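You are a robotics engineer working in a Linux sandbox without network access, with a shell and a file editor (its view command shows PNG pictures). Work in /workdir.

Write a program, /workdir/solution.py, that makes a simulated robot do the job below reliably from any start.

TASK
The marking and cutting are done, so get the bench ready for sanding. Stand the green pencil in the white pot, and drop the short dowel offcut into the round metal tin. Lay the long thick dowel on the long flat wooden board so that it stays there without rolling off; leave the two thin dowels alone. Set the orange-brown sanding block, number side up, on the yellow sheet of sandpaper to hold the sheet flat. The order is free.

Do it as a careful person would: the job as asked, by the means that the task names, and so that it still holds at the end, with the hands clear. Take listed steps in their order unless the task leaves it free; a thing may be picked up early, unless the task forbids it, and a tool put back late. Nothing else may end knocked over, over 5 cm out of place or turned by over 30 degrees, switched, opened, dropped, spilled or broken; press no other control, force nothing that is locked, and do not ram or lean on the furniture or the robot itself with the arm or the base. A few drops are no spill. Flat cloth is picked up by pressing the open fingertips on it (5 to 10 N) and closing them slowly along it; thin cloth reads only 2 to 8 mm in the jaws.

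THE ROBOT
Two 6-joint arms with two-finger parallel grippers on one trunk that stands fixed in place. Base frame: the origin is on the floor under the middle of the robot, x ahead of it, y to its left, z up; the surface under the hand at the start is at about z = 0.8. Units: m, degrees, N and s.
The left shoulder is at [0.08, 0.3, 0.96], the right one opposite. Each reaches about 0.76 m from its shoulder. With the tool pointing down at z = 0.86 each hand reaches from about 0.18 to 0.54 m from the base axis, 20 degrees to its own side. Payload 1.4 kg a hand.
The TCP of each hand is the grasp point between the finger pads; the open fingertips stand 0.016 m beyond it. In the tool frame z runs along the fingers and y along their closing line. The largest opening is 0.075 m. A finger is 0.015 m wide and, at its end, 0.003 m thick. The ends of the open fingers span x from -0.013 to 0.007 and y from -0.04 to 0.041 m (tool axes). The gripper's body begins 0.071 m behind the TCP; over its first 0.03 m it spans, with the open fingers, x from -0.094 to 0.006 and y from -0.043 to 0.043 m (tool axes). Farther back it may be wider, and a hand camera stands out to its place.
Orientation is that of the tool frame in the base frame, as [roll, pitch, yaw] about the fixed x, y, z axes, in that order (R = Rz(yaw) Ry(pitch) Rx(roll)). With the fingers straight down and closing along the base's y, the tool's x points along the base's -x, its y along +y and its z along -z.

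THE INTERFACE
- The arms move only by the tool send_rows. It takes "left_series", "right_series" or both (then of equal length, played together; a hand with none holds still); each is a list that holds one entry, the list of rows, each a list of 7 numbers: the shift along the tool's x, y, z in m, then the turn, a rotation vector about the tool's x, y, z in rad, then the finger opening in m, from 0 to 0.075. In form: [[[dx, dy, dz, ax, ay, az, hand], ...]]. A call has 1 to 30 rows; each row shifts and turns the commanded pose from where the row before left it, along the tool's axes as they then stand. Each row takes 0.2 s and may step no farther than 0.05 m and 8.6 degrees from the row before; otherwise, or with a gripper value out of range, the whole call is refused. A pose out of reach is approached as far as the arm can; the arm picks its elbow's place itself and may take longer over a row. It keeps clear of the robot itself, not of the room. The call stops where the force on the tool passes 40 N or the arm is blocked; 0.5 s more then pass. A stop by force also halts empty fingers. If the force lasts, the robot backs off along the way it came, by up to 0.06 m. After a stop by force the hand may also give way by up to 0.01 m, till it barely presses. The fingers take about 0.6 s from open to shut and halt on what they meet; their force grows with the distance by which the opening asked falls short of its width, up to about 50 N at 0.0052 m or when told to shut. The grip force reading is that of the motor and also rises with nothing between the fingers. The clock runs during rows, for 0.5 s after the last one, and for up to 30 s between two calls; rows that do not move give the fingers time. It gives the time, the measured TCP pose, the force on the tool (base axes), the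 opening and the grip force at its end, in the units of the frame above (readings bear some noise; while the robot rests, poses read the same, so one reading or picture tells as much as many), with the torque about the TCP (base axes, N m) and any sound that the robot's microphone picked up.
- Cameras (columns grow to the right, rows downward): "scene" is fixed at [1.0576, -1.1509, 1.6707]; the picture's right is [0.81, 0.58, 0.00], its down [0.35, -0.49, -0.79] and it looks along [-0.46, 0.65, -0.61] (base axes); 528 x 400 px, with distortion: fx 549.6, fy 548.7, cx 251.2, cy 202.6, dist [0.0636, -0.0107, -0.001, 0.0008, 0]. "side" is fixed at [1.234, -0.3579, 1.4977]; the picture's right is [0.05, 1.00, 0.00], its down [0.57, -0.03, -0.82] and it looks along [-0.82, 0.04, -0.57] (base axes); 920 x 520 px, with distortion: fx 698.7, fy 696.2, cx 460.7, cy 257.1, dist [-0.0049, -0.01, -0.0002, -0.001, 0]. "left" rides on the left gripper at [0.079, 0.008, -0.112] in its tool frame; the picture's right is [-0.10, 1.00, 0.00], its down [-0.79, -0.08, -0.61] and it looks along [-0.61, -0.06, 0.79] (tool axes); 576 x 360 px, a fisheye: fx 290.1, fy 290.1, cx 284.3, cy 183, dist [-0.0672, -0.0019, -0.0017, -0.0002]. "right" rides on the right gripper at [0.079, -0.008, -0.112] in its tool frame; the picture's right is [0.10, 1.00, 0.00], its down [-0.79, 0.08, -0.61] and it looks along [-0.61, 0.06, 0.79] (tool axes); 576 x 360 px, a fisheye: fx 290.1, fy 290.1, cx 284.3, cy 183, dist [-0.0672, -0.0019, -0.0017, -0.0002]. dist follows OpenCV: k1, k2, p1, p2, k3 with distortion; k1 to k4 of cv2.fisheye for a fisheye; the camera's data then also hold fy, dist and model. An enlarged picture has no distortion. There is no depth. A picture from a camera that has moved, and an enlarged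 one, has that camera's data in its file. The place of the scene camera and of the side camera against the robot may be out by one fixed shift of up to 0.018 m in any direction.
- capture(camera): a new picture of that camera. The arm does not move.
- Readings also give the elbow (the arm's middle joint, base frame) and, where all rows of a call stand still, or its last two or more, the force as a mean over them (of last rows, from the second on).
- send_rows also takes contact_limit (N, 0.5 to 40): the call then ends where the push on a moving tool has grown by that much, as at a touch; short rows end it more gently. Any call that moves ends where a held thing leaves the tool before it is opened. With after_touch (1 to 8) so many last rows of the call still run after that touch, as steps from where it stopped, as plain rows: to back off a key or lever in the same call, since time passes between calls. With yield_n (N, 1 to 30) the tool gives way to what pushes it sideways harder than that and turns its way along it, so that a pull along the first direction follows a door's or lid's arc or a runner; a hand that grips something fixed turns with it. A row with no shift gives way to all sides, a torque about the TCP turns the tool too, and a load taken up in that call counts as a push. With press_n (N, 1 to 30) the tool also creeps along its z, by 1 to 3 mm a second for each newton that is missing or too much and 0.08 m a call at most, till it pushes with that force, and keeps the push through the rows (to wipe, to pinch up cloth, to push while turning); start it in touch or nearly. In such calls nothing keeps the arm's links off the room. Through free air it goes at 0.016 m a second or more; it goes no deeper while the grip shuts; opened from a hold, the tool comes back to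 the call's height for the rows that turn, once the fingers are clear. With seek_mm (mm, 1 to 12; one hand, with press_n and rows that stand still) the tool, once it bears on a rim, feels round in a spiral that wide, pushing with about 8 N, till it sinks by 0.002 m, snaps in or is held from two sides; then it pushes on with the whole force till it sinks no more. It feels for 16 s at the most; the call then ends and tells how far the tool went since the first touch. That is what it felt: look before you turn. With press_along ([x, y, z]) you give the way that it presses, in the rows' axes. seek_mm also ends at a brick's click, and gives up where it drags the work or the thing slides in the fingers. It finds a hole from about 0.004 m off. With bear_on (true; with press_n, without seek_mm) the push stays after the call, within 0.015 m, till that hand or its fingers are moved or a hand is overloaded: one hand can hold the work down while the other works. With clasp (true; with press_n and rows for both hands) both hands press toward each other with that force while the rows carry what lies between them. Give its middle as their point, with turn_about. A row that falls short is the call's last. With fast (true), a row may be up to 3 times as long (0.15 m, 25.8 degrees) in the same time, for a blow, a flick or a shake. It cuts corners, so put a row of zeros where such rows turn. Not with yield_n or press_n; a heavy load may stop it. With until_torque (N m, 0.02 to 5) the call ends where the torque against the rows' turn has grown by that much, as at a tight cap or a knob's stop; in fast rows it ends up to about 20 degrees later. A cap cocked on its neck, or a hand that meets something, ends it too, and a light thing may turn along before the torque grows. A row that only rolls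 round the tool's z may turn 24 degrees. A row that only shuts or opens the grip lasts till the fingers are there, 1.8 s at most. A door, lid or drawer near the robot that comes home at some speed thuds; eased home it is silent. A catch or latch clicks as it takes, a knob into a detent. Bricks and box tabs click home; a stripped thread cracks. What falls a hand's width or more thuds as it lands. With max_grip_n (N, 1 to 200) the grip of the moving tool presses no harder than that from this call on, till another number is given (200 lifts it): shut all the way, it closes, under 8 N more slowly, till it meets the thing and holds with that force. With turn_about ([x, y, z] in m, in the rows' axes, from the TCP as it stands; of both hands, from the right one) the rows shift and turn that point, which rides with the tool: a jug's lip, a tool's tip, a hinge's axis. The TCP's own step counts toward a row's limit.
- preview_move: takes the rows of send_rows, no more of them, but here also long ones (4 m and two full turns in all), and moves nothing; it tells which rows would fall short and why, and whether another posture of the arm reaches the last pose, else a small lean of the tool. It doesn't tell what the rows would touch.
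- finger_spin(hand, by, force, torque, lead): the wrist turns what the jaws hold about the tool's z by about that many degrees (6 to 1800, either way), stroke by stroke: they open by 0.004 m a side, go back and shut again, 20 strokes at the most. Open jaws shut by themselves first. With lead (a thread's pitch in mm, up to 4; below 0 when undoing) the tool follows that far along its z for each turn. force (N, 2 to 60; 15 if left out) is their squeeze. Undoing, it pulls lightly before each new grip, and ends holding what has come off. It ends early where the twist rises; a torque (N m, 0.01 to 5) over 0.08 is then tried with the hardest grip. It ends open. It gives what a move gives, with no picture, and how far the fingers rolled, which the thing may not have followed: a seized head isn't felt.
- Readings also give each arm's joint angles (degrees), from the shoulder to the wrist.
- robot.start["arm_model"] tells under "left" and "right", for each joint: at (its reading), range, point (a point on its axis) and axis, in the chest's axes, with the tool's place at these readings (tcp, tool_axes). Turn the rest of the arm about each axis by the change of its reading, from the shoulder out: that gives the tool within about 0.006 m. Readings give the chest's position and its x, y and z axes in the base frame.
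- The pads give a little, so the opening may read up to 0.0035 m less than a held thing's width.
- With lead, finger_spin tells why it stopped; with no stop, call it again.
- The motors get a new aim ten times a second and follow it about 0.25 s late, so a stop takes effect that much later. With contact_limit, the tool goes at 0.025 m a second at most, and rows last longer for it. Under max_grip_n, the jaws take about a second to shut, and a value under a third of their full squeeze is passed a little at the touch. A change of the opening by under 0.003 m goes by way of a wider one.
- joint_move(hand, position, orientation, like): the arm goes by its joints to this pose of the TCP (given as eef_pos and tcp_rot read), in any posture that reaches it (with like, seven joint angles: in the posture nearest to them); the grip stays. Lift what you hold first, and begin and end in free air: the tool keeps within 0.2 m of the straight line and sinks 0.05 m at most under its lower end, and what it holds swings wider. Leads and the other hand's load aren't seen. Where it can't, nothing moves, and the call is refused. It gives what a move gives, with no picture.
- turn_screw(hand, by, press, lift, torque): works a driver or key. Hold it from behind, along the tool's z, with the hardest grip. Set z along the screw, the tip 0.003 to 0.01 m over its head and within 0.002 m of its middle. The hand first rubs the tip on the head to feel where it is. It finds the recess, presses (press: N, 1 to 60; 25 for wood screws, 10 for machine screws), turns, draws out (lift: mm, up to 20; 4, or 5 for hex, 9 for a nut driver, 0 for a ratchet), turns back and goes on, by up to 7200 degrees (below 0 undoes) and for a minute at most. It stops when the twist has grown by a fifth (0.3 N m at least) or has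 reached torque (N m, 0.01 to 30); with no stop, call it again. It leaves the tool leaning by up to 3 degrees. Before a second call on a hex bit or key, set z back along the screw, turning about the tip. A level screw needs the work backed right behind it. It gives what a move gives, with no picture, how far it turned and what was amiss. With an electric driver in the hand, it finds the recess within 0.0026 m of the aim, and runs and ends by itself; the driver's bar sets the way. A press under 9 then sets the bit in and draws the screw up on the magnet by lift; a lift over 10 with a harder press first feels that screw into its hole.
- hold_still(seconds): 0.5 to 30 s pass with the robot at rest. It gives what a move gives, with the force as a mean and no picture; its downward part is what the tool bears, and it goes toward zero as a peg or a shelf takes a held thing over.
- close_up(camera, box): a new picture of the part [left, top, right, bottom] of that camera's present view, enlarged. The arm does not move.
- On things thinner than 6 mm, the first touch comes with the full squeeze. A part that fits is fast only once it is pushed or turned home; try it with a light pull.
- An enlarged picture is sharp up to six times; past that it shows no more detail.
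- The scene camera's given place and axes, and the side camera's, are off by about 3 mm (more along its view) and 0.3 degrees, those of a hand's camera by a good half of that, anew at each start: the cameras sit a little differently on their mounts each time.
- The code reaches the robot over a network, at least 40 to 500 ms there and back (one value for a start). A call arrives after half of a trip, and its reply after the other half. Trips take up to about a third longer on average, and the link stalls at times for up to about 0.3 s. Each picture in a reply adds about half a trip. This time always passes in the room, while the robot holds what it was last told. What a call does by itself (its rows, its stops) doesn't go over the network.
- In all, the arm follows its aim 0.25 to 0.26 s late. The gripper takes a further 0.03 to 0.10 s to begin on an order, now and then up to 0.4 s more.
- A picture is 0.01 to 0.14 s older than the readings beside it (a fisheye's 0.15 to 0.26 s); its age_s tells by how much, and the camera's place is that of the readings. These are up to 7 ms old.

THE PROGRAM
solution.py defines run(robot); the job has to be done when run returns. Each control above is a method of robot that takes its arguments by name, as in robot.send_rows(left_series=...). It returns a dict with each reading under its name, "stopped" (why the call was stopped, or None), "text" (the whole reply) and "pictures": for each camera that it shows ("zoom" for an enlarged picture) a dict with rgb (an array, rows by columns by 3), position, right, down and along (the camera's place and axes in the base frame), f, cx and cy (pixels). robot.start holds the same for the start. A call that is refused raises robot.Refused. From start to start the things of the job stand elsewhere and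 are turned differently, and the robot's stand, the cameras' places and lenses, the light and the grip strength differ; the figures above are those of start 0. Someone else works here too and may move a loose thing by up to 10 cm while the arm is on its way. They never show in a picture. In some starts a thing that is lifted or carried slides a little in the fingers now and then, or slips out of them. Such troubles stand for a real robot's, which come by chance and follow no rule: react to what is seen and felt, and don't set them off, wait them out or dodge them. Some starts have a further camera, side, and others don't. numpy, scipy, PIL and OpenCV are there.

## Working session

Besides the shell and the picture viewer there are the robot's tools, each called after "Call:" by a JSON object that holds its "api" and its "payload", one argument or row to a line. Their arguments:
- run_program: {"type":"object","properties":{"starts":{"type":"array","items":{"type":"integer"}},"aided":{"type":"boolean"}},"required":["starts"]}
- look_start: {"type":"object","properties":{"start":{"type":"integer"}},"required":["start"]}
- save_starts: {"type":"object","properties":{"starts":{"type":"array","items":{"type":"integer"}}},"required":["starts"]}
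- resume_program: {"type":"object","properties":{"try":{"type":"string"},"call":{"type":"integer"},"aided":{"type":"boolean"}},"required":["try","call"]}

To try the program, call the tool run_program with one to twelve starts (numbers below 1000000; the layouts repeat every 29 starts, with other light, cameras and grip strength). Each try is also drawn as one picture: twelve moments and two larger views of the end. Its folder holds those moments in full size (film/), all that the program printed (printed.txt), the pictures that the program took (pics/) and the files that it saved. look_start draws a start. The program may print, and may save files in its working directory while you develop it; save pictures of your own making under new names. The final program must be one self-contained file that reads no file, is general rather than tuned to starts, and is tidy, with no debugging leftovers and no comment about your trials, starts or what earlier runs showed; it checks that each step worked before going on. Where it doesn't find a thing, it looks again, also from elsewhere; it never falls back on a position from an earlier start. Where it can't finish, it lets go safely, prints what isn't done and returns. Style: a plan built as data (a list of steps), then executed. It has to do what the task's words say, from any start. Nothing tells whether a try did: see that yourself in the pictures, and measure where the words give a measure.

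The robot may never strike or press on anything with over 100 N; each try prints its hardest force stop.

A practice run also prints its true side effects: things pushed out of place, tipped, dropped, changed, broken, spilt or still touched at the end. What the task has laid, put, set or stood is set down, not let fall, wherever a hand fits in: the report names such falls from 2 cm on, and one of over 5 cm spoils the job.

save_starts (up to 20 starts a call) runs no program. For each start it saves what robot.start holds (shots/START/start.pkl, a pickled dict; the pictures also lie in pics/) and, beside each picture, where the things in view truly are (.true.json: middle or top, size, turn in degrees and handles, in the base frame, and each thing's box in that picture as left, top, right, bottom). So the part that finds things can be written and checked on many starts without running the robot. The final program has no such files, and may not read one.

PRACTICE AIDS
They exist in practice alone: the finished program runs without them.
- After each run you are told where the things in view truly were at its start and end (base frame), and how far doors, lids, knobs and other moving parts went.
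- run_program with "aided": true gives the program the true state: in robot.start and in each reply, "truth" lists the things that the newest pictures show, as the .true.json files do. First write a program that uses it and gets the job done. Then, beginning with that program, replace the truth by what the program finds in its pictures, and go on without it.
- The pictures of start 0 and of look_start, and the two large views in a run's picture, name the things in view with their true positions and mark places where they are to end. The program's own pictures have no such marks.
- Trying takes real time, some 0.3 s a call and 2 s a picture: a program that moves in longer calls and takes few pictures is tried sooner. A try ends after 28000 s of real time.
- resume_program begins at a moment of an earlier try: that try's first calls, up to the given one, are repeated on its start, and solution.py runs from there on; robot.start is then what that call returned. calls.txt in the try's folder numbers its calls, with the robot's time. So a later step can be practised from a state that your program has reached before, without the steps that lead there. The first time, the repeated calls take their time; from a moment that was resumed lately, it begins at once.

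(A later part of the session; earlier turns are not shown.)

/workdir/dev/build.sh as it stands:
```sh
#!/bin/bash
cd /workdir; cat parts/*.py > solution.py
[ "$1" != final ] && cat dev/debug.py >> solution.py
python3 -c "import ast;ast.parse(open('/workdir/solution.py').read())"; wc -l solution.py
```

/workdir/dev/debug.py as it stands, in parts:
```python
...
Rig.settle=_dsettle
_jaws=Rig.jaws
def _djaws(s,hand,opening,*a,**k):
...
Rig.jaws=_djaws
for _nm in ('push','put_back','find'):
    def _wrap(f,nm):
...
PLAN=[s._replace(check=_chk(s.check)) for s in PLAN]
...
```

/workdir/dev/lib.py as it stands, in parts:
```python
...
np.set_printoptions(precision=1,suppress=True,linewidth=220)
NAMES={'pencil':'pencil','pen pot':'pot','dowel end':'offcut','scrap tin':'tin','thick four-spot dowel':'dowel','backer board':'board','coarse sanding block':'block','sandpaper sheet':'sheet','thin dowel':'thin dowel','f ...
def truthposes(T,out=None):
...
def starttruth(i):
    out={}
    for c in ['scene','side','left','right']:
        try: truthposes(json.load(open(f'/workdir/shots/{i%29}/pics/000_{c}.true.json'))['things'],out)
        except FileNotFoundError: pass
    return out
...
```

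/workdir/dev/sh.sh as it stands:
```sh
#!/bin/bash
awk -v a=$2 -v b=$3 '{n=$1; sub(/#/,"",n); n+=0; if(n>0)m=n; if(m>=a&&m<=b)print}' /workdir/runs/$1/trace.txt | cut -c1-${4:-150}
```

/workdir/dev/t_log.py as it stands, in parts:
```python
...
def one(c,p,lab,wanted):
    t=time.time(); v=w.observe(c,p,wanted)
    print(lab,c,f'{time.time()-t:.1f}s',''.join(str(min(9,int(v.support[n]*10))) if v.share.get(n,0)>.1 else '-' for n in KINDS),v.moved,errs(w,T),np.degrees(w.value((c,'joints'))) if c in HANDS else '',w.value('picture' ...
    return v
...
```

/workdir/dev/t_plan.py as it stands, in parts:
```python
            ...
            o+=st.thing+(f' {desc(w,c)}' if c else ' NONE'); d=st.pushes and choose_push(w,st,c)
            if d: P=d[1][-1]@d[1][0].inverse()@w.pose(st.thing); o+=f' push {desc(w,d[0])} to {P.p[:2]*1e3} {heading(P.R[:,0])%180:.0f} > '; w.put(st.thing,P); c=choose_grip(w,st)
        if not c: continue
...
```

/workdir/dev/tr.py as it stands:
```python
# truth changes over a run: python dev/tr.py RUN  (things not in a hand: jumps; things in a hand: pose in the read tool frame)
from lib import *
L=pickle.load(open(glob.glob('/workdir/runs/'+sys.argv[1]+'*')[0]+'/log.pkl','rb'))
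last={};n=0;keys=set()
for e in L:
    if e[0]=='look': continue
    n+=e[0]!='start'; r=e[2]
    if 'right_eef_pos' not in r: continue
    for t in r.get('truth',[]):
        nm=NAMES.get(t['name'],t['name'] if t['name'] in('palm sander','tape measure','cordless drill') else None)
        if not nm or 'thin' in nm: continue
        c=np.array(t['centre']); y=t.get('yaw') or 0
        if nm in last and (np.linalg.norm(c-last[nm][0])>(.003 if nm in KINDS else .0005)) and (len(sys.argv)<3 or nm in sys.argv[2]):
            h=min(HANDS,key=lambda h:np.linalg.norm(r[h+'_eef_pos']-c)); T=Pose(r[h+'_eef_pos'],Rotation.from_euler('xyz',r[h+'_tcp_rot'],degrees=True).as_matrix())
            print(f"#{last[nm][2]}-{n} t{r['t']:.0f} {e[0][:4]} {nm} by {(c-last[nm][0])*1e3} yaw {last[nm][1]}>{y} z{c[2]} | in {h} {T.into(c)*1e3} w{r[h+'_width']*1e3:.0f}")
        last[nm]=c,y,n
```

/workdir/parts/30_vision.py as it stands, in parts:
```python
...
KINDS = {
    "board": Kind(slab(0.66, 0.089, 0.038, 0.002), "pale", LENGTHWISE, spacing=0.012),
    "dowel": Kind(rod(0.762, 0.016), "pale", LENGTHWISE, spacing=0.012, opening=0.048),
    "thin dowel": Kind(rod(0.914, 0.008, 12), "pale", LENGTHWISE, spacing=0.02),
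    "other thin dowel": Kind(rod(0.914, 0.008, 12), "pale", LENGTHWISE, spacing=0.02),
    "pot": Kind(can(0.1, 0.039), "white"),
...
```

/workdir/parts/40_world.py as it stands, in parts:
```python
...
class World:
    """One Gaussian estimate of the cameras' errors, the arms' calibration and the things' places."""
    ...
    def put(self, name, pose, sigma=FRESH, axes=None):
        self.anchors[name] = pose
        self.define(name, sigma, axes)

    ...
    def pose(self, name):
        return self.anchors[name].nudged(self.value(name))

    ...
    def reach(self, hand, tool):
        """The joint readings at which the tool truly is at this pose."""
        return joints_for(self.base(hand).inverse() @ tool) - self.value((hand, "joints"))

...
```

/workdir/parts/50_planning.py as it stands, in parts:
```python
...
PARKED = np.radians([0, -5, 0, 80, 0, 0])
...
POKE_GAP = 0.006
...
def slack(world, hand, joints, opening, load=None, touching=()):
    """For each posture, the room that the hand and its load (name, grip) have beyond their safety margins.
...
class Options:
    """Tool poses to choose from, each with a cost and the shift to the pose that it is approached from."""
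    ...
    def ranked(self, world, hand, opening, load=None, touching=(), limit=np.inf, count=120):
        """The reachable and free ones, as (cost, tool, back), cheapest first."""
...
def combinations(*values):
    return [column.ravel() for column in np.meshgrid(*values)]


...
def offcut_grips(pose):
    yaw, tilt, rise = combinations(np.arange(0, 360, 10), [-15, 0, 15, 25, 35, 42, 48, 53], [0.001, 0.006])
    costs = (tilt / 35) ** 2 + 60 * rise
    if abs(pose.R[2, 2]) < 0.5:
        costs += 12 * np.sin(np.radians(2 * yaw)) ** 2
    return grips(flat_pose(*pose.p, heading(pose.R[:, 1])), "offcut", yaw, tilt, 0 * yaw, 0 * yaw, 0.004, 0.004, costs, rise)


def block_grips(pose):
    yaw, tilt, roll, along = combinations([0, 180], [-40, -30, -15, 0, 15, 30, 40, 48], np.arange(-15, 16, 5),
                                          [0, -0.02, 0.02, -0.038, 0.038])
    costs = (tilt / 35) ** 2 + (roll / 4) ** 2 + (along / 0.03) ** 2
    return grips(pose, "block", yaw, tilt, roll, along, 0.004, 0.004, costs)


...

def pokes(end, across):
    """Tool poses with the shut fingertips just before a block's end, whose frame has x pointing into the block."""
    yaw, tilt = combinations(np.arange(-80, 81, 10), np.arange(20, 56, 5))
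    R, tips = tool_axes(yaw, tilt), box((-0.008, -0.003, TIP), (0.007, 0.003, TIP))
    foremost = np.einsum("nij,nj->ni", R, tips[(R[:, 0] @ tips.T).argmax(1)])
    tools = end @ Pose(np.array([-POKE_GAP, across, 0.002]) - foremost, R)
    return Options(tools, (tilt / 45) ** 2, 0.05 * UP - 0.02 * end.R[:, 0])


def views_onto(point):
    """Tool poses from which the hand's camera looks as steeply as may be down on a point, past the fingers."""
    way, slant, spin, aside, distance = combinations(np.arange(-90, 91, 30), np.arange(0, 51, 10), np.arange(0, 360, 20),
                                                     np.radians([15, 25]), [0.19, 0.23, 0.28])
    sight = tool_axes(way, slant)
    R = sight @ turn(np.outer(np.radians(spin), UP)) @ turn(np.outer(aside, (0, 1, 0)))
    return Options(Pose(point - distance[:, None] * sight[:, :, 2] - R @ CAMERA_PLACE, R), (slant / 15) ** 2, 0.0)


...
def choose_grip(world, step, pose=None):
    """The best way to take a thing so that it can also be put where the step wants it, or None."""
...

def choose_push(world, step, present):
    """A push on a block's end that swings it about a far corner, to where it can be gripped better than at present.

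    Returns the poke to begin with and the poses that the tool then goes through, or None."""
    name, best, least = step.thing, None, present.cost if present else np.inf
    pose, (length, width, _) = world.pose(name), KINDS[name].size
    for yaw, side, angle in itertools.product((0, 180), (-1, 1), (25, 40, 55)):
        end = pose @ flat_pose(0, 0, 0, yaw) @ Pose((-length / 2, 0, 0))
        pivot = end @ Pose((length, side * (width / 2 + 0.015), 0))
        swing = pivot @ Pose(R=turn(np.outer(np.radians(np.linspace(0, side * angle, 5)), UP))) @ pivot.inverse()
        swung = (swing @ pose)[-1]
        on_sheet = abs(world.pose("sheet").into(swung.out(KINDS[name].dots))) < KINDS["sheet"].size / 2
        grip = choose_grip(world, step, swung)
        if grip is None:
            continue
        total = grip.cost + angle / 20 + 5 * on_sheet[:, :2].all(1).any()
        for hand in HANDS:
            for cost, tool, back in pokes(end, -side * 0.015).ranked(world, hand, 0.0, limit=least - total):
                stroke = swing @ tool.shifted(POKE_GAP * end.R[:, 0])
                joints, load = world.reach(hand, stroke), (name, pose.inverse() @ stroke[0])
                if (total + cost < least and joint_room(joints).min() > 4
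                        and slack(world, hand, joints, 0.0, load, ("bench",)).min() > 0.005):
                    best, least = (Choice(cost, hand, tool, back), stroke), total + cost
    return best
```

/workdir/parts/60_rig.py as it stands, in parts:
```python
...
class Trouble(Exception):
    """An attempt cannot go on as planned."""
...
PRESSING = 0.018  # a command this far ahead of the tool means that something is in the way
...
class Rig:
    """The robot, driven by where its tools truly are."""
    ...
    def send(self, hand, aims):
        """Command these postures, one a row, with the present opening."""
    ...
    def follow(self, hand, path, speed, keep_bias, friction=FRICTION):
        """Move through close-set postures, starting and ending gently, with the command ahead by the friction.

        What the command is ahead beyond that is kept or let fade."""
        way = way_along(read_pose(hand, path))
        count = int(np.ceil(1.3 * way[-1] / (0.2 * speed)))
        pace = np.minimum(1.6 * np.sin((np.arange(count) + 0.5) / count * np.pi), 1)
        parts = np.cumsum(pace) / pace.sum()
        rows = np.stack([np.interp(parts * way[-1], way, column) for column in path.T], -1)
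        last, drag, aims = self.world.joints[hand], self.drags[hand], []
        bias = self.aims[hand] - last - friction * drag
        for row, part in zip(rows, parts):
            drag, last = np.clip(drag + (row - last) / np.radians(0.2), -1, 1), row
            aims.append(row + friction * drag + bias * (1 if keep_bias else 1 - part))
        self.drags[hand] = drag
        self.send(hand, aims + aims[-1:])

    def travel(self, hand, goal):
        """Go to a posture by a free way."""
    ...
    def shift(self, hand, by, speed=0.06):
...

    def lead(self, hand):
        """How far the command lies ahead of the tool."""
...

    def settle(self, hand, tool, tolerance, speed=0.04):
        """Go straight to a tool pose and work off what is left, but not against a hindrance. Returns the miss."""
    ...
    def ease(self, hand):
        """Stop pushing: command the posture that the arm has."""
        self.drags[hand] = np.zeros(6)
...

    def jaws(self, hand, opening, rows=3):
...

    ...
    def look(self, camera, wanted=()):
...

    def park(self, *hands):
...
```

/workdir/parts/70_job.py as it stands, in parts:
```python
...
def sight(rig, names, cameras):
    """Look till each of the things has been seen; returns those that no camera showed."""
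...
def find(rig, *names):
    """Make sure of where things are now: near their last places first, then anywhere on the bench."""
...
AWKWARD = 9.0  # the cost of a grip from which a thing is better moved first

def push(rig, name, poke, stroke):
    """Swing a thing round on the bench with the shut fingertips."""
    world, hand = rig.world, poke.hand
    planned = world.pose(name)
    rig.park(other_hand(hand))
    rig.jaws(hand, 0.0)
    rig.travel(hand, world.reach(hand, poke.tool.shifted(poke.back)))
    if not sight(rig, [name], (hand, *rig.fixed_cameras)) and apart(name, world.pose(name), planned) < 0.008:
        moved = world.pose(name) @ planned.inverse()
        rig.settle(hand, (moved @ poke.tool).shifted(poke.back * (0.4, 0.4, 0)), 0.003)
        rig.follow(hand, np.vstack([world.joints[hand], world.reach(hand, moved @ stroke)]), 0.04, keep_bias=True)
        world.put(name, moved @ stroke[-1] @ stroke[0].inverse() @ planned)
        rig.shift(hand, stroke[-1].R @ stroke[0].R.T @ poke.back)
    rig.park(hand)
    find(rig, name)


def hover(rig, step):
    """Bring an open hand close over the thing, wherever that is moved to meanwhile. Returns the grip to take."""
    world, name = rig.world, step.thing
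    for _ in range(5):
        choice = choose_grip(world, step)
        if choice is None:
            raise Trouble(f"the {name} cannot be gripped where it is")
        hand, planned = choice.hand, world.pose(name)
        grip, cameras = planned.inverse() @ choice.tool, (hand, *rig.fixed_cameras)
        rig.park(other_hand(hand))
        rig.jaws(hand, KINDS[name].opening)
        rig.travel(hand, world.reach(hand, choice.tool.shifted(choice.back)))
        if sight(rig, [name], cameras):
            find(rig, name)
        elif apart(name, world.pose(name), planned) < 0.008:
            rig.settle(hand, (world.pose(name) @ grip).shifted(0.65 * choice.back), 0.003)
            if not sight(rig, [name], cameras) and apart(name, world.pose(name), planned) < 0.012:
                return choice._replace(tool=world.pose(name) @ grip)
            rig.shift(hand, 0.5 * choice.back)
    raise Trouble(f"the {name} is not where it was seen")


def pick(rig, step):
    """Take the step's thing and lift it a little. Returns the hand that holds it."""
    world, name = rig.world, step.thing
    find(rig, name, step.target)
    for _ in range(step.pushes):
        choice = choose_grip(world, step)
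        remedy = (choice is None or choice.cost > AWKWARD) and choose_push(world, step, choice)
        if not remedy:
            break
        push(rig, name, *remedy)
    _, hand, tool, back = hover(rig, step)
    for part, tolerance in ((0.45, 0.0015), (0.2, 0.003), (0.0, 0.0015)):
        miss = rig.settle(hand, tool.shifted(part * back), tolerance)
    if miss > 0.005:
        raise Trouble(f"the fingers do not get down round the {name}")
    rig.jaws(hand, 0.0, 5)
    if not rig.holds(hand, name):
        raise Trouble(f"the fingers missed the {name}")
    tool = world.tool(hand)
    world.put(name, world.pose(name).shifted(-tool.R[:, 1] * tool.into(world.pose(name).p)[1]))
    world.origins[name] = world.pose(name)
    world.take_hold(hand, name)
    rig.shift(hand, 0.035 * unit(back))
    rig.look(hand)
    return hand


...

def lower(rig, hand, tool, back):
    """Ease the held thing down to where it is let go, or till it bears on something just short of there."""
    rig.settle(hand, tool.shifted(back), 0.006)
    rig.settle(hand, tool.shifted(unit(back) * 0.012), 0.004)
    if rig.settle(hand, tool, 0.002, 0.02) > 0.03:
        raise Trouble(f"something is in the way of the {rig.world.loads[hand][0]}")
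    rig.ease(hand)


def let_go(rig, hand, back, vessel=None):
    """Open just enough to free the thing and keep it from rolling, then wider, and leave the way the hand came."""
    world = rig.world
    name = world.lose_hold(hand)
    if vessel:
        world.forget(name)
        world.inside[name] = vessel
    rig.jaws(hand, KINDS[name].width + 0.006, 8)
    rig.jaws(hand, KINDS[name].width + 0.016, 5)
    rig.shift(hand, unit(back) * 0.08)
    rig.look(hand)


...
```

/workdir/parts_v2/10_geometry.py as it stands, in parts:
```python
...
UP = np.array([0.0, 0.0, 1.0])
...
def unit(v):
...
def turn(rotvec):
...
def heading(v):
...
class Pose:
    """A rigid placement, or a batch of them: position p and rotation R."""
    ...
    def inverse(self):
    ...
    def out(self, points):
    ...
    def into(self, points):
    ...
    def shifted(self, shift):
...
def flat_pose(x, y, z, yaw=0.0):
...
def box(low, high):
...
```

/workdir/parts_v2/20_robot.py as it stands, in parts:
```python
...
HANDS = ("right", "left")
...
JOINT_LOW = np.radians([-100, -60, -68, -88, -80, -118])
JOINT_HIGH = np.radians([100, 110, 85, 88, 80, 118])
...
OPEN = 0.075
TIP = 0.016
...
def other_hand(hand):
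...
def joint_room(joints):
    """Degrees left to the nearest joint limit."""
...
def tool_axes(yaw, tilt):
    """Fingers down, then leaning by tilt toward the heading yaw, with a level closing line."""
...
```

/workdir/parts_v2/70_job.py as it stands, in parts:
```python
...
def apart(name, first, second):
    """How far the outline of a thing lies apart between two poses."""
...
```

```bash
cd /workdir && python - <<'E'
def sub(f,a,b,n=1):
    s=open('parts/'+f).read(); assert s.count(a)>=1,(f,a); s=s.replace(a,b) if n==0 else s.replace(a,b,n); open('parts/'+f,'w').write(s)
s=open('parts/50_planning.py').read()
a=s.index("def pokes("); b=s.index("def views_onto(")
s=s[:a]+'''def pokes(end, across):
    """Tool poses with the shut fingertips just before a block's end, whose frame has x pointing into the block."""
    yaw, tilt, spin = combinations(np.arange(-80, 81, 10), np.arange(20, 61, 5), [0, -45, 45, -90, 90])
    R = tool_axes(yaw, tilt) @ turn(np.outer(np.radians(spin), UP))
    tips = box((-0.008, -0.003, TIP), (0.007, 0.003, TIP))
    foremost = np.einsum("nij,nj->ni", R, tips[(R[:, 0] @ tips.T).argmax(1)])
    tools = end @ Pose(np.array([-POKE_GAP, across, 0.002]) - foremost, R)
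    return Options(tools, (tilt / 45) ** 2 + (spin / 90) ** 2, 0.04 * UP - 0.01 * end.R[:, 0] - 0.02 * tools.R[:, :, 2])


'''+s[b:]
a=s.index("def choose_push(")
s=s[:a]+'''Push = namedtuple("Push", "cost hand tool back shifts outcome")


def choose_push(world, step, present):
    """A push on a block's end that swings it about a far corner, to where it is easier to grip than now, or None."""
    name, best = step.thing, Push(present.cost if present else np.inf, *[None] * 5)
    pose, (length, width, _) = world.pose(name), KINDS[name].size
    for yaw, side in itertools.product((0, 180), (-1, 1)):
        end, across = pose @ flat_pose(0, 0, 0, yaw) @ Pose((-length / 2, 0, 0)), -side * 0.015
        pivot, touch = end @ Pose((length, side * (width / 2 + 0.015), 0)), end.out(np.array([[0, across, 0]]))
        starts = [(hand, *start) for hand in HANDS for start in pokes(end, across).ranked(world, hand, 0.0)[:12]]
        for angle in (25, 40, 55, 70, 85) if starts else ():
            swing = pivot @ Pose(R=turn(np.outer(np.radians(np.linspace(0, side * angle, 7)), UP))) @ pivot.inverse()
            poses, shifts = swing @ pose, (swing.out(touch) - touch)[:, 0] + POKE_GAP * end.R[:, 0]
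            grip = choose_grip(world, step, poses[-1])
            on_sheet = abs(world.pose("sheet").into(poses[-1].out(KINDS[name].dots))) < KINDS["sheet"].size / 2
            for hand, cost, tool, back in starts if grip else ():
                cost += grip.cost + angle / 20 + 5 * on_sheet[:, :2].all(1).any()
                stroke = Pose(tool.p + shifts, [tool.R] * len(shifts))
                joints, load = world.reach(hand, stroke), (name, poses.inverse() @ stroke)
                if cost < best.cost and joint_room(joints).min() > 2:
                    spare = slack(world, hand, joints, 0.0, load, ("bench",))
                    if spare.min() > min(0.005, spare[0] - 0.002):
                        best = Push(cost, hand, tool, back, shifts, poses[-1])
    return best if best.hand else None
'''
s=s.replace("[-15, 0, 15, 25, 35, 42, 48, 53], [0.001, 0.006])","[-15, 0, 15, 25, 35, 42, 48, 53, 56, 59],\n                                   [0.001, 0.006, 0.013])").replace("(tilt / 35) ** 2 + 60 * rise","(tilt / 35) ** 2 + (rise / 0.009) ** 2")
s=s.replace("[-40, -30, -15, 0, 15, 30, 40, 48], np.arange(-15, 16, 5),\n                                          [0, -0.02, 0.02, -0.038, 0.038])","[-40, -30, -15, 0, 15, 30, 40, 48, 52], np.arange(-15, 16, 5),\n                                          [0, -0.02, 0.02, -0.038, 0.038])")
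open('parts/50_planning.py','w').write(s)
s=open('parts/70_job.py').read()
a=s.index("def push("); b=s.index("def hover(")
s=s[:a]+'''def swing_round(rig, name, push):
    """Turn a thing on the bench with the shut fingertips, unless it has been moved meanwhile."""
    world, hand = rig.world, push.hand
    planned = world.pose(name)
    rig.park(other_hand(hand))
    rig.jaws(hand, 0.0)
    rig.travel(hand, world.reach(hand, push.tool.shifted(push.back)))
    if not sight(rig, [name], (hand, *rig.fixed_cameras)) and apart(name, world.pose(name), planned) < 0.008:
        tool = push.tool.shifted(world.pose(name).p - planned.p)
        rig.settle(hand, tool.shifted(push.back * (0.5, 0.5, 0)), 0.004)
        stroke = [world.reach(hand, tool.shifted(shift)) for shift in push.shifts]
        rig.follow(hand, np.array([world.joints[hand], *stroke]), 0.04, keep_bias=True)
        world.put(name, push.outcome)
        rig.shift(hand, 0.06 * unit(UP - tool.R[:, 2]))
    rig.park(hand)
    find(rig, name)


'''+s[b:]
s=s.replace('''        remedy = (choice is None or choice.cost > AWKWARD) and choose_push(world, step, choice)
        if not remedy:
            break
        push(rig, name, *remedy)
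''','''        push = (choice is None or choice.cost > AWKWARD) and choose_push(world, step, choice)
        if not push:
            break
        swing_round(rig, name, push)
''')
a=s.index("def lower("); b=s.index("def let_go(")
s=s[:a]+'''def lower(rig, hand, tool, back):
    """Ease the held thing down to where it is let go, or till it bears on something just short of there."""
    world, way = rig.world, unit(back)

    def height():
        return (world.tool(hand).p - tool.p) @ way

    rig.settle(hand, tool.shifted(way * min(height(), back @ way)), 0.007)
    rig.settle(hand, tool.shifted(way * min(height(), 0.014)), 0.009)
    for near_enough in (0.001, 0.002, 0.004, 0.006, 0.008):
        if height() < near_enough or rig.lead(hand) @ way < -PRESSING:
            break
        rig.shift(hand, -way * height(), 0.02)
    if height() > 0.03:
        raise Trouble(f"something is in the way of the {world.loads[hand][0]}")
    rig.ease(hand)


'''+s[b:]
s=s.replace('''    rig.shift(hand, unit(back) * 0.08)
    rig.look(hand)
''','''    rig.shift(hand, 0.08 * unit(back if vessel else UP - 0.7 * world.tool(hand).R[:, 2]))
    rig.look(hand)
''').replace('''"""Open just enough to free the thing and keep it from rolling, then wider, and leave the way the hand came."""''','''"""Open just enough to free the thing and keep it from rolling, then wider, and draw the hand away."""''')
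open('parts/70_job.py','w').write(s)
sub('60_rig.py',"        self.send(hand, aims + aims[-1:])","        self.send(hand, np.clip(aims + aims[-1:], JOINT_LOW, JOINT_HIGH))")
s=open('dev/debug.py').read()
s=s.replace("('push','put_back','find')","('swing_round','put_back','find')")
s=s.replace("_jaws=Rig.jaws","""_lower=lower
def lower(rig,hand,tool,back):
    n=_N[0]; _lower(rig,hand,tool,back); print(f'#{_N[0]} lower x{_N[0]-n} err {(rig.world.tool(hand).p-tool.p)*1e3}')
_jaws=Rig.jaws""")
open('dev/debug.py','w').write(s)
s=open('dev/t_plan.py').read()
s=s.replace("P=d[1][-1]@d[1][0].inverse()@w.pose(st.thing)","P=d.outcome").replace("desc(w,d[0])","desc(w,d)")
open('dev/t_plan.py','w').write(s)
E
cat > dev/t_push.py <<'E'
from lib import *
step=PLAN[2]
def desc(w,c):
    q=np.degrees(w.reach(c.hand,c.tool)); z=c.tool.R[:,2]
    return f'{c.hand[0]} c{c.cost:.0f} t{np.degrees(np.arccos(-z[2].clip(-1,1))):.0f} r{np.degrees(np.arcsin(c.tool.R[2,1])):.0f} el{q[2]:.0f}'
for i,x,y,yaw in eval(sys.argv[1]):
    w=World(); T=starttruth(i)
    for n,p in T.items(): w.put(n,p)
    w.put('thin dowel',flat_pose(T['sheet'].p[0]+.177,T['sheet'].p[1]-.13,.808,90))
    w.put('dowel',T['board'].shifted(UP*.035)); w.put('block',flat_pose(x,y,.816,yaw))
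    for h in HANDS: w.joints[h]=PARKED; w.widths[h]=OPEN
    t=time.time(); c=choose_grip(w,step); o=f'{i} {x} {y} {yaw}: '+(desc(w,c) if c else 'NONE')
    if not c or c.cost>AWKWARD:
        d=choose_push(w,step,c)
        if d: P=d.outcome; o+=f' push {desc(w,d)} to {P.p[:2]*1e3} {heading(P.R[:,0])%180:.0f} > '; w.put('block',P); o+=desc(w,choose_grip(w,step))
        else: o+=' no push'
    print(o,f'{time.time()-t:.1f}s',flush=True)
E
cd dev; export OPENBLAS_NUM_THREADS=1; python t_push.py "[(5,.546,.065,108),(6,.694,.007,89),(6,.746,.001,89),(6,.73,.06,89),(6,.70,.09,89),(2,.70,.12,111),(2,.68,.05,111),(18,.69,.07,73),(18,.68,.14,73),(8,.66,.13,102),(25,.66,.04,117),(27,.69,.04,79),(19,.69,.02,56)]"
```

```text
5 0.546 0.065 108: l c8 t52 r-5 el-11 0.1s
6 0.694 0.007 89: NONE push r c9 t45 r0 el-48 to [667.2  51.7] 49 > r c4 t52 r0 el-55 1.0s
6 0.746 0.001 89: NONE push r c24 t55 r35 el-49 to [719.2  45.7] 49 > r c19 t54 r-15 el-53 0.3s
6 0.73 0.06 89: NONE push l c12 t50 r0 el-39 to [701.7  16.2] 129 > l c10 t52 r5 el-54 0.5s
6 0.7 0.09 89: NONE push l c12 t50 r0 el-20 to [681.4 -11.3] 174 > r c4 t48 r0 el-55 0.9s
2 0.7 0.12 111: l c18 t54 r15 el-58 push l c6 t30 r-21 el-52 to [689.6  88.7] 136 > l c2 t48 r0 el-56 0.8s
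2 0.68 0.05 111: l c18 t54 r15 el-50 push r c10 t55 r35 el-52 to [627.8 138.8] 26 > l c2 t40 r0 el-36 1.3s
18 0.69 0.07 73: NONE push r c13 t45 r0 el-49 to [677.4 100.5] 48 > r c8 t52 r-5 el-62 0.8s
18 0.68 0.14 73: NONE no push 1.0s
8 0.66 0.13 102: l c12 t53 r10 el-53 push l c6 t30 r-21 el-41 to [644.8 100.7] 127 > l c2 t48 r0 el-30 1.5s
25 0.66 0.04 117: l c6 t52 r5 el-55 0.0s
27 0.69 0.04 79: NONE push l c10 t40 r0 el-53 to [654.1 -56.5] 164 > r c2 t48 r0 el-53 0.9s
19 0.69 0.02 56: r c7 t52 r-5 el-48 0.0s
```

```bash
cd /workdir && dev/build.sh
```

```text
1652 solution.py
```

Call:
{"api": "run_program", "payload": {
  "starts": [122,151,150],
  "aided": true
}}

```text
start 122: the program ran to its end; ended at 631 s after 295 calls; force stops 0; side effects: none; picture: runs/013_start122/film.png
truly, at the start (base frame, m): pencil middle [0.57, -0.41, 0.804], turned 90.0 degrees; pen pot middle [0.638, -0.644, 0.85], turned 31.0 degrees; dowel end middle [0.643, -0.517, 0.815], turned 57.0 degrees; scrap tin middle [0.657, -0.343, 0.835], turned 28.0 degrees; thick four-spot dowel middle [0.495, -0.283, 0.816], turned 92.0 degrees; backer board top top [0.381, -0.382, 0.838], turned 93.0 degrees; coarse sanding block middle [0.694, 0.007, 0.816], turned 89.0 degrees; sandpaper sheet middle [0.62, -0.16, 0.8], its own corners [[0.699, -0.204, 0.8], [0.679, -0.091, 0.8], [0.541, -0.115, 0.8], [0.561, -0.229, 0.8]], 100% lying open; tape measure middle [0.39, 0.27, 0.833], turned 110.0 degrees; sander switch middle [0.501, 0.457, 0.887], slid to 0.0 (shut 0.0, open 0.016); palm sander middle [0.465, 0.474, 0.867], turned 164.0 degrees; battery pack middle [0.389, 0.518, 0.885], turned 162.0 degrees; backer board middle [0.381, -0.382, 0.819],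 turned 93.0 degrees; fine sanding block middle [0.75, 0.28, 0.816], turned 82.0 degrees; cordless drill middle [0.449, -0.908, 0.936], turned -62.0 degrees; battery pack middle [0.448, -0.906, 0.823], turned -62.0 degrees
truly, at the end (base frame, m): pencil middle [0.647, -0.659, 0.882], turned 120.0 degrees; pen pot middle [0.638, -0.644, 0.85], turned 31.0 degrees; dowel end middle [0.685, -0.348, 0.819], turned 82.0 degrees; scrap tin middle [0.657, -0.343, 0.835], turned 28.0 degrees; thick four-spot dowel middle [0.381, -0.382, 0.854], turned 93.0 degrees; backer board top top [0.381, -0.382, 0.838], turned 93.0 degrees; coarse sanding block middle [0.621, -0.157, 0.816], turned 40.0 degrees; sandpaper sheet middle [0.62, -0.16, 0.8], its own corners [[0.699, -0.205, 0.8], [0.679, -0.092, 0.8], [0.541, -0.116, 0.801], [0.561, -0.229, 0.8]], 100% lying open; tape measure middle [0.39, 0.27, 0.833], turned 110.0 degrees; backer board middle [0.381, -0.382, 0.819], turned 93.0 degrees; battery pack middle [0.389, 0.518, 0.885], turned 162.0 degrees; sander switch middle [0.501, 0.457, 0.887], slid to 0.0 (shut 0.0, open 0.016); palm sander middle [0.465, 0.474, 0.867], turned 164.0 degrees
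truly, parts that move: sander switch slides from 0 (shut) to 16 (open) mm: 0 at the start, 0 to 0 on the way, 0 at the end; drill direction switch slides from -6 (shut) to 6 (open) mm: 6 at the start, 6 to 6 on the way, 6 at the end; spare bar clamp release lever turns from 0 (shut) to 22 (open) degrees: -0 at the start, -0 to -0 on the way, -0 at the end; spare bar clamp trigger turns from 0 (shut) to 24 (open) degrees: -0 at the start, -0 to -0 on the way, -0 at the end; drill speed switch slides from 0 (shut) to 14 (open) mm: 0 at the start, 0 to 0 on the way, 0 at the end; drill chuck turns from 0 (shut) to 360 (open) degrees: 0 at the start, 0 to 0 on the way, 0 at the end; spare bar clamp sliding jaw slides from 0 (shut) to 155 (open) mm: 35 at the start, 35 to 35 on the way, 35 at the end
89 swing_round ['block']
#100 JUMP scene block 73 
100 swing_round ['block']
#107 JUMP scene block 74 
107 swing_round ['block']
#114 JUMP scene block 73 
While trying to set the sanding block on the sandpaper: the block cannot be gripped where it is
115 swing_round ['block']
#123 JUMP scene block 72 
123 swing_round ['block']
#130 JUMP scene block 72 
130 swing_round ['block']
#138 JUMP scene block 73 
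While trying to set the sanding block on the sandpaper: the block cannot be gripped where it is
139 swing_round ['block']
#146 JUMP scene block 56 
146 swing_round ['block']
#153 JUMP scene block 60 
153 swing_round ['block']
#160 JUMP scene block 56 
While trying to set the sanding block on the sandpaper: the block cannot be gripped where it is
205 check block_lies_on_sheet False in 4 calls
207 swing_round ['block']
#215 JUMP scene block 51 
215 swing_round ['block']
#222 JUMP scene block 54 
222 swing_round ['block']
#229 JUMP scene block 56 
While trying to set the sanding block on the sandpaper: the fingers do not get down round the block
#249 JUMP scene block 24 
#284 JUMP scene block 72 
The bench is ready for sanding.

start 151: the program ran to its end; ended at 758 s after 304 calls; force stops 0; side effects: none; picture: runs/013_start151/film.png
truly, at the start (base frame, m): pencil middle [0.57, -0.41, 0.804], turned 90.0 degrees; pen pot middle [0.638, -0.644, 0.85], turned 31.0 degrees; dowel end middle [0.643, -0.517, 0.815], turned 57.0 degrees; scrap tin middle [0.657, -0.343, 0.835], turned 28.0 degrees; thick four-spot dowel middle [0.495, -0.283, 0.816], turned 92.0 degrees; backer board top top [0.381, -0.382, 0.838], turned 93.0 degrees; coarse sanding block middle [0.694, 0.007, 0.816], turned 89.0 degrees; sandpaper sheet middle [0.62, -0.16, 0.8], its own corners [[0.699, -0.204, 0.8], [0.679, -0.091, 0.8], [0.541, -0.115, 0.8], [0.561, -0.229, 0.8]], 100% lying open; tape measure middle [0.39, 0.27, 0.833], turned 110.0 degrees; sander switch middle [0.501, 0.457, 0.887], slid to 0.0 (shut 0.0, open 0.016); palm sander middle [0.465, 0.474, 0.867], turned 164.0 degrees; battery pack middle [0.389, 0.518, 0.885], turned 162.0 degrees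; backer board middle [0.381, -0.382, 0.819], turned 93.0 degrees; fine sanding block middle [0.75, 0.28, 0.816], turned 82.0 degrees; cordless drill middle [0.449, -0.908, 0.936], turned -62.0 degrees; battery pack middle [0.448, -0.906, 0.823], turned -62.0 degrees
truly, at the end (base frame, m): pencil middle [0.631, -0.627, 0.882], turned -76.0 degrees; pen pot middle [0.638, -0.644, 0.85], turned 32.0 degrees; dowel end middle [0.672, -0.35, 0.819], turned 48.0 degrees; scrap tin middle [0.657, -0.343, 0.835], turned 28.0 degrees; thick four-spot dowel middle [0.382, -0.381, 0.854], turned 93.0 degrees; backer board top top [0.381, -0.382, 0.838], turned 93.0 degrees; coarse sanding block middle [0.717, 0.091, 0.816], turned 47.0 degrees; sandpaper sheet middle [0.62, -0.16, 0.8], its own corners [[0.699, -0.204, 0.8], [0.679, -0.091, 0.8], [0.541, -0.115, 0.8], [0.561, -0.229, 0.8]], 100% lying open; tape measure middle [0.39, 0.27, 0.833], turned 110.0 degrees; backer board middle [0.381, -0.382, 0.819], turned 93.0 degrees; battery pack middle [0.389, 0.518, 0.885], turned 162.0 degrees; sander switch middle [0.501, 0.457, 0.887], slid to 0.0 (shut 0.0, open 0.016); palm sander middle [0.465, 0.474, 0.867], turned 164.0 degrees
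truly, parts that move: sander switch slides from 0 (shut) to 16 (open) mm: 0 at the start, 0 to 0 on the way, 0 at the end; drill direction switch slides from -6 (shut) to 6 (open) mm: 6 at the start, 6 to 6 on the way, 6 at the end; spare bar clamp release lever turns from 0 (shut) to 22 (open) degrees: -0 at the start, -0 to -0 on the way, -0 at the end; spare bar clamp trigger turns from 0 (shut) to 24 (open) degrees: -0 at the start, -0 to -0 on the way, -0 at the end; drill speed switch slides from 0 (shut) to 14 (open) mm: 0 at the start, 0 to 0 on the way, 0 at the end; drill trigger slides from 0 (shut) to 10 (open) mm: -0 at the start, -0 to -0 on the way, -0 at the end
97 swing_round ['block']
#105 JUMP scene block 76 
105 swing_round ['block']
#112 JUMP scene block 75 
112 swing_round ['block']
#119 JUMP scene block 74 
While trying to set the sanding block on the sandpaper: the block cannot be gripped where it is
120 swing_round ['block']
#128 JUMP scene block 71 
128 swing_round ['block']
#135 JUMP scene block 76 
135 swing_round ['block']
#142 JUMP scene block 75 
While trying to set the sanding block on the sandpaper: the block cannot be gripped where it is
143 swing_round ['block']
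#151 JUMP scene block 74 
151 swing_round ['block']
#158 JUMP scene block 52 
158 swing_round ['block']
#165 JUMP scene block 53 
While trying to set the sanding block on the sandpaper: the block cannot be gripped where it is
204 check block_lies_on_sheet False in 4 calls
206 swing_round ['block']
#215 JUMP scene block 78 
215 swing_round ['block']
#223 JUMP scene block 77 
223 swing_round ['block']
#231 JUMP scene block 78 
#248 STOPPED stopped in row 12 (right hand): the arm was blocked (hand on something outside); the commanded pose is now the measured one
While trying to set the sanding block on the sandpaper: the right arm was stopped (stopped in row 12 (right hand): the arm was blocked (hand on something outside); the commanded pose is now the measur
252 swing_round ['block']
#260 JUMP scene block 78 
260 swing_round ['block']
#268 JUMP scene block 51 
While trying to set the sanding block on the sandpaper: the block cannot be gripped where it is
While trying to set the sanding block on the sandpaper: the block cannot be gripped where it is
282 check block_lies_on_sheet False in 4 calls
While trying to set the sanding block on the sandpaper: the block cannot be gripped where it is
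While trying to set the sanding block on the sandpaper: the block cannot be gripped where it is
While trying to set the sanding block on the sandpaper: the block cannot be gripped where it is
301 check block_lies_on_sheet False in 4 calls
Not done: set the sanding block on the sandpaper

start 150: the program ran to its end; ended at 494 s after 224 calls; force stops 0; side effects: none; picture: runs/013_start150/film.png
truly, at the start (base frame, m): pencil middle [0.54, -0.43, 0.804], turned -101.0 degrees; pen pot middle [0.579, -0.671, 0.85], turned 146.0 degrees; dowel end middle [0.675, -0.527, 0.815], turned 1.0 degrees; scrap tin middle [0.65, -0.366, 0.835], turned -120.0 degrees; thick four-spot dowel middle [0.45, -0.38, 0.816], turned 90.0 degrees; backer board top top [0.331, -0.382, 0.838], turned 93.0 degrees; coarse sanding block middle [0.546, 0.065, 0.816], turned -72.0 degrees; sandpaper sheet middle [0.57, -0.16, 0.8], its own corners [[0.649, -0.204, 0.8], [0.629, -0.091, 0.8], [0.491, -0.115, 0.8], [0.511, -0.229, 0.8]], 100% lying open; tape measure middle [0.34, 0.27, 0.833], turned 110.0 degrees; sander switch middle [0.451, 0.457, 0.887], slid to 0.0 (shut 0.0, open 0.016); palm sander middle [0.415, 0.474, 0.867], turned 164.0 degrees; battery pack middle [0.339, 0.518, 0.885], turned 162.0 degrees; backer board middle [0.331, -0.382, 0.819], turned 93.0 degrees; fine sanding block middle [0.7, 0.28, 0.816], turned 82.0 degrees; cordless drill middle [0.399, -0.908, 0.936], turned -62.0 degrees; battery pack middle [0.398, -0.906, 0.823], turned -62.0 degrees
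truly, at the end (base frame, m): pencil middle [0.564, -0.661, 0.882], turned -27.0 degrees; pen pot middle [0.579, -0.671, 0.85], turned 146.0 degrees; dowel end middle [0.641, -0.364, 0.819], turned 59.0 degrees; scrap tin middle [0.65, -0.366, 0.835], turned -120.0 degrees; thick four-spot dowel middle [0.331, -0.381, 0.854], turned 93.0 degrees; backer board top top [0.331, -0.382, 0.838], turned 93.0 degrees; coarse sanding block middle [0.565, -0.144, 0.816], turned -29.0 degrees; sandpaper sheet middle [0.571, -0.161, 0.8], its own corners [[0.65, -0.205, 0.8], [0.63, -0.092, 0.8], [0.492, -0.116, 0.8], [0.512, -0.229, 0.8]], 100% lying open; tape measure middle [0.34, 0.27, 0.833], turned 110.0 degrees; backer board middle [0.331, -0.382, 0.819], turned 93.0 degrees; sander switch middle [0.451, 0.457, 0.887], slid to 0.0 (shut 0.0, open 0.016); battery pack middle [0.339, 0.518, 0.885], turned 162.0 degrees; palm sander middle [0.415, 0.474, 0.867], turned 164.0 degrees
truly, parts that move: sander switch slides from 0 (shut) to 16 (open) mm: 0 at the start, 0 to 0 on the way, 0 at the end; drill direction switch slides from -6 (shut) to 6 (open) mm: 6 at the start, 6 to 6 on the way, 6 at the end; spare bar clamp release lever turns from 0 (shut) to 22 (open) degrees: -0 at the start, -0 to -0 on the way, -0 at the end; spare bar clamp trigger turns from 0 (shut) to 24 (open) degrees: -0 at the start, -0 to -0 on the way, -0 at the end; spare bar clamp sliding jaw slides from 0 (shut) to 155 (open) mm: 35 at the start, 35 to 35 on the way, 35 at the end; drill speed switch slides from 0 (shut) to 14 (open) mm: 0 at the start, 0 to 0 on the way, 0 at the end; drill trigger slides from 0 (shut) to 10 (open) mm: -0 at the start, -0 to -0 on the way, -0 at the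 end; drill chuck turns from 0 (shut) to 360 (open) degrees: 0 at the start, 0 to 0 on the way, 0 at the end
145 check block_lies_on_sheet True in 36 calls
222 check block_lies_on_sheet True in 36 calls
The bench is ready for sanding.
```

```bash
cd /workdir/dev; export OPENBLAS_NUM_THREADS=1; ./sh.sh 013_start151 97 113 170; python tr.py 013_start151 block | cut -c1-130;  python tr.py 013_start122 block | cut -c1-130 | head -20; python - <<'E'
import pickle
L=pickle.load(open('/workdir/runs/013_start151/log.pkl','rb'))
n=0
for e in L:
    if e[0]=='look': continue
    n+=e[0]!='start'
    if 99<=n<=104 and e[0]=='send_rows': print(n,e[2]['right_eef_pos'],e[2]['right_tcp_rot'],e[2]['right_force'],len(list(e[1].values())[0][0]),list(e[2].get('pictures',{})))
E
```

```text
#97 t193 scene 0.9s 989-89999-- moved [] pencil[ 0.   5.3 -0.1]
97 swing_round ['block']
#98 jaws 0 -> 0.0 grip 40.5 moved [-1.  -0.  -0.4]
#99 travel right to [655.9 -89.4 877.8] err [-0.4  0.   0.3]
#100 t204 right 0.6s --6---99--- moved [] pencil[ 0.1  5.3 -0.1]
#101 settle x1 to [661.1 -79.8 823.7] err [-0.1 -0.2  1.6] first [-0.1 -0.2  1.6] lead [-2.   1.  -9.2] F [-2.8 -1.5  1.5]
#104 travel right to [ 318.6 -299.9 1059. ] err [1.1 1.2 0.9]
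#104 find ['block']
#105 JUMP scene block 76 
#105 t221 scene 0.7s 989-99999-- moved ['block'] pencil[ 0.   5.4 -0.1]
105 swing_round ['block']
#106 travel right to [653.5 -85.1 877.8] err [ 0.7 -0.5 -0.1]
#107 t229 right 0.6s --5---99--- moved [] pencil[ 0.   5.4 -0.1]
#108 settle x1 to [658.4 -74.8 823.7] err [-0.6 -0.8  2.4] first [-0.6 -0.8  2.4] lead [-2.8  2.6 -9.5] F [-3.2 -1.2  2.8]
#111 travel right to [ 318.8 -299.7 1059. ] err [1.8 0.1 1.1]
#111 find ['block']
#112 JUMP scene block 75 
#112 t246 scene 0.7s 989-99999-- moved ['block'] pencil[ 0.2  5.4 -0.1]
112 swing_round ['block']
#113 travel right to [650.1 -78.  877.8] err [ 0.4 -1.2  0.4]
#101-102 t213 send block by [-1.  6.  0.] yaw 89.0>86.0 z0.816 | in right [-53.  -50.6  55.2] w0
#108-109 t238 send block by [1. 5. 0.] yaw 86.0>84.0 z0.816 | in right [-45.4 -63.9  47.8] w0
#115-116 t263 send block by [0. 5. 0.] yaw 84.0>82.0 z0.816 | in right [-42.4 -63.3  51.4] w0
#131-132 t316 send block by [1. 5. 0.] yaw 81.0>78.0 z0.816 | in right [-41.1 -63.6  50.8] w0
#138-139 t341 send block by [1. 6. 0.] yaw 78.0>76.0 z0.816 | in right [-43.  -63.5  51.9] w0
#147-148 t369 send block by [1. 4. 0.] yaw 76.0>74.0 z0.816 | in right [-38.3 -65.3  53.6] w0
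#154-155 t393 send block by [2. 8. 0.] yaw 74.0>71.0 z0.816 | in right [-49.8 -39.2  55.2] w0
#161-162 t417 send block by [2. 6. 0.] yaw 71.0>68.0 z0.816 | in right [-44.9 -31.9  62.6] w0
#211-212 t534 send block by [3. 8. 0.] yaw 68.0>65.0 z0.816 | in right [-40.6 -62.3  57.4] w0
#219-220 t561 send block by [3. 7. 0.] yaw 65.0>61.0 z0.816 | in right [-34.6 -70.8  47.3] w0
#227-228 t588 send block by [2. 7. 0.] yaw 61.0>57.0 z0.816 | in left [-44.5 -27.8  70.1] w0
#256-257 t662 send block by [4. 8. 0.] yaw 55.0>51.0 z0.816 | in left [-40.6 -40.3  66.1] w0
#264-265 t686 send block by [6. 6. 0.] yaw 51.0>47.0 z0.816 | in left [-18.1  48.3  59.8] w0
#96-97 t179 send block by [0. 4. 0.] yaw 89.0>88.0 z0.816 | in right [-44.5 -51.8  63.1] w0
#103-104 t202 send block by [0. 3. 0.] yaw 88.0>86.0 z0.816 | in right [-44.1 -63.7  49.3] w0
#110-111 t225 send block by [0. 4. 0.] yaw 86.0>84.0 z0.816 | in right [-44.5 -62.9  48.9] w0
#126-127 t273 send block by [0. 4. 0.] yaw 82.0>81.0 z0.816 | in right [-40.7 -64.6  51.6] w0
#142-143 t319 send block by [1. 3. 0.] yaw 80.0>78.0 z0.816 | in right [-51.3 -32.1  58.3] w0
#156-157 t363 send block by [1. 4. 0.] yaw 78.0>76.0 z0.816 | in right [-48.7 -42.1  53.7] w0
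#211-212 t470 send block by [2. 8. 0.] yaw 76.0>72.0 z0.816 | in right [-47.7 -38.2  56.2] w0
#218-219 t491 send block by [2. 6. 0.] yaw 72.0>69.0 z0.816 | in right [-45.2 -39.6  55.7] w0
#225-226 t512 send block by [2. 4. 0.] yaw 69.0>68.0 z0.816 | in right [-42.5 -43.7  56.5] w0
#246-247 t551 send block by [-12.   1.   0.] yaw 68.0>58.0 z0.816 | in right [-44.7 -16.4  66. ] w75
#263-264 t583 send block by [-13.  -7.  19.] yaw 57.0>58.0 z0.835 | in right [-19.5   0.4  43.8] w64
#264-266 t588 send block by [ -65. -206.    6.] yaw 58.0>40.0 z0.841 | in right [-25.    1.9  39.6] w63
#266-270 t591 send block by [ 3.  0. -3.] yaw 40.0>41.0 z0.838 | in right [-24.8   0.9  39.5] w63
#270-271 t593 send block by [ 7.  1. -1.] yaw 41.0>40.0 z0.837 | in right [-24.9   1.5  39.6] w63
#271-272 t595 send block by [ -1.  -1. -16.] yaw 40.0>40.0 z0.821 | in right [-24.5   0.9  38.4] w63
#273-275 t599 send block by [ 0.  0. -3.] yaw 40.0>40.0 z0.816 | in right [-22.8   0.3  41.1] w70
99 [0.6532, -0.0871, 0.879] [178.4, 44.3, -143.5] [-4.1, -2.4, 0.6] 21 []
101 [0.6579, -0.077, 0.8261] [178.8, 44.6, -142.9] [-2.8, -1.5, 1.5] 11 []
102 [0.6015, 0.0065, 0.8196] [178.0, 44.4, -143.9] [5.3, 1.6, -0.6] 20 []
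103 [0.5854, -0.0066, 0.8763] [178.1, 45.2, -144.0] [5.1, 3.0, -0.3] 8 []
104 [0.3166, -0.2988, 1.0615] [-179.9, 15.6, -179.7] [1.9, 0.8, 0.7] 21 []
```

```bash
cd /workdir && python - <<'E'
s=open('parts/50_planning.py').read()
a=s.index("def pokes("); b=s.index("def views_onto(")
s=s[:a]+'''def pokes(end, side):
    """Open fingers round a block's corner, with one pad's tip just before the end, whose x points into the block."""
    yaw, tilt, spin = combinations(side * np.arange(35, 71, 5), np.arange(20, 61, 5), [0, -8, 8])
    R = tool_axes(yaw, tilt) @ turn(np.outer(np.radians(spin), UP))
    tips = box((-0.008, side * OPEN / 2, TIP), (0.007, side * OPEN / 2, TIP))
    foremost = np.einsum("nij,nj->ni", R, tips[(R[:, 0] @ tips.T).argmax(1)])
    tools = end @ Pose(np.array([-POKE_GAP, -side * 0.01, 0.004]) - foremost, R)
    costs = (tilt / 45) ** 2 + (spin / 8) ** 2 + ((abs(yaw) - 70) / 20) ** 2
    return Options(tools, costs, 0.04 * UP - 0.02 * tools.R[:, :, 2])


'''+s[b:]
a=s.index("Push = namedtuple(")
s=s[:a]+'''Push = namedtuple("Push", "cost hand tool back stroke outcome")


def choose_push(world, step, present):
    """A push on a block's end that swings it about a far corner, to where it is easier to grip than now, or None."""
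    name, best = step.thing, Push(present.cost if present else np.inf, *[None] * 5)
    pose, (length, width, _) = world.pose(name), KINDS[name].size
    for yaw, side in itertools.product((0, 180), (-1, 1)):
        end = pose @ flat_pose(0, 0, 0, yaw) @ Pose((-length / 2, 0, 0))
        pivot = end @ Pose((length, side * (width / 2 + 0.025), 0))
        starts = [(hand, *start) for hand in HANDS for start in pokes(end, side).ranked(world, hand, OPEN)[:12]]
        for angle in (25, 40, 55) if starts else ():
            swing = pivot @ Pose(R=turn(np.outer(np.radians(np.linspace(0, side * angle, 7)), UP))) @ pivot.inverse()
            outcome = (swing @ pose)[-1]
            grip = choose_grip(world, step, outcome)
            on_sheet = abs(world.pose("sheet").into(outcome.out(KINDS[name].dots))) < KINDS["sheet"].size / 2
            for hand, cost, tool, back in starts if grip else ():
                cost += grip.cost + angle / 20 + 5 * on_sheet[:, :2].all(1).any()
                stroke = swing @ tool.shifted(POKE_GAP * end.R[:, 0])
                joints, load = world.reach(hand, stroke), (name, pose.inverse() @ stroke[0])
                if cost < best.cost and joint_room(joints).min() > 2:
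                    spare = slack(world, hand, joints, OPEN, load, ("bench",))
                    if spare.min() > min(0.005, spare[0] - 0.002):
                        best = Push(cost, hand, tool, back, stroke, outcome)
    return best if best.hand else None
'''
open('parts/50_planning.py','w').write(s)
s=open('parts/70_job.py').read()
a=s.index("def swing_round("); b=s.index("def hover(")
s=s[:a]+'''def swing_round(rig, name, push):
    """Turn a thing on the bench with the pad of one finger, unless it has been moved meanwhile."""
    world, hand = rig.world, push.hand
    planned = world.pose(name)
    rig.park(other_hand(hand))
    rig.jaws(hand, OPEN)
    rig.travel(hand, world.reach(hand, push.tool.shifted(push.back)))
    if not sight(rig, [name], (hand, *rig.fixed_cameras)) and apart(name, world.pose(name), planned) < 0.008:
        moved = world.pose(name) @ planned.inverse()
        rig.settle(hand, moved @ push.tool, 0.004)
        rig.follow(hand, np.vstack([world.joints[hand], world.reach(hand, moved @ push.stroke)]), 0.04, keep_bias=True)
        world.put(name, push.outcome)
        rig.shift(hand, 0.06 * unit(UP - world.tool(hand).R[:, 2]))
    rig.park(hand)
    find(rig, name)


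'''+s[b:]
open('parts/70_job.py','w').write(s)
E
cd dev; export OPENBLAS_NUM_THREADS=1; python t_push.py "[(5,.546,.065,108),(6,.694,.007,89),(6,.746,.001,89),(6,.73,.06,89),(6,.70,.09,89),(2,.70,.12,111),(2,.68,.05,111),(18,.69,.07,73),(18,.68,.14,73),(8,.66,.13,102),(25,.66,.04,117),(27,.69,.04,79),(19,.69,.02,56)]"; cd ..; dev/build.sh; echo 'PLAN=[PLAN[0],PLAN[2]._replace(pushes=2)]; ATTEMPTS=1; ROUNDS=1' >> solution.py
```

```text
5 0.546 0.065 108: l c8 t52 r-5 el-11 0.2s
6 0.694 0.007 89: NONE push r c11 t50 r0 el-29 to [669.7  58.1] 49 > r c4 t48 r0 el-58 0.3s
6 0.746 0.001 89: NONE push r c29 t55 r-0 el-58 to [721.7  52.1] 49 > r c20 t54 r-15 el-60 0.1s
6 0.73 0.06 89: NONE push l c12 t50 r0 el-38 to [703.9   9.8] 129 > l c11 t52 r5 el-60 0.2s
6 0.7 0.09 89: NONE push l c11 t40 r-0 el-40 to [673.9  39.8] 129 > l c8 t52 r0 el-36 0.3s
2 0.7 0.12 111: l c18 t54 r15 el-58 push l c7 t40 r0 el-29 to [692.   85.1] 136 > l c2 t48 r0 el-43 0.3s
2 0.68 0.05 111: l c18 t54 r15 el-50 push r c11 t50 r0 el-57 to [630.9 108.6] 56 > r c4 t48 r0 el-54 0.4s
18 0.69 0.07 73: NONE push l c10 t40 r-0 el-54 to [651.1  28.9] 113 > l c8 t52 r5 el-56 0.5s
18 0.68 0.14 73: NONE no push 0.5s
8 0.66 0.13 102: l c12 t53 r10 el-53 push l c6 t30 r0 el-33 to [646.6  96.8] 127 > l c2 t48 r0 el-32 0.6s
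25 0.66 0.04 117: l c6 t52 r5 el-55 0.0s
1652 solution.pyTraceback (most recent call last):
  File "/workdir/dev/t_push.py", line 15, in <module>
    if d: P=d.outcome; o+=f' push {desc(w,d)} to {P.p[:2]*1e3} {heading(P.R[:,0])%180:.0f} > '; w.put('block',P); o+=desc(w,choose_grip(w,step))
                                                                                                                     ~~~~^^^^^^^^^^^^^^^^^^^^^^^
  File "/workdir/dev/t_push.py", line 4, in desc
    q=np.degrees(w.reach(c.hand,c.tool)); z=c.tool.R[:,2]
                         ^^^^^^
AttributeError: 'NoneType' object has no attribute 'hand'
```

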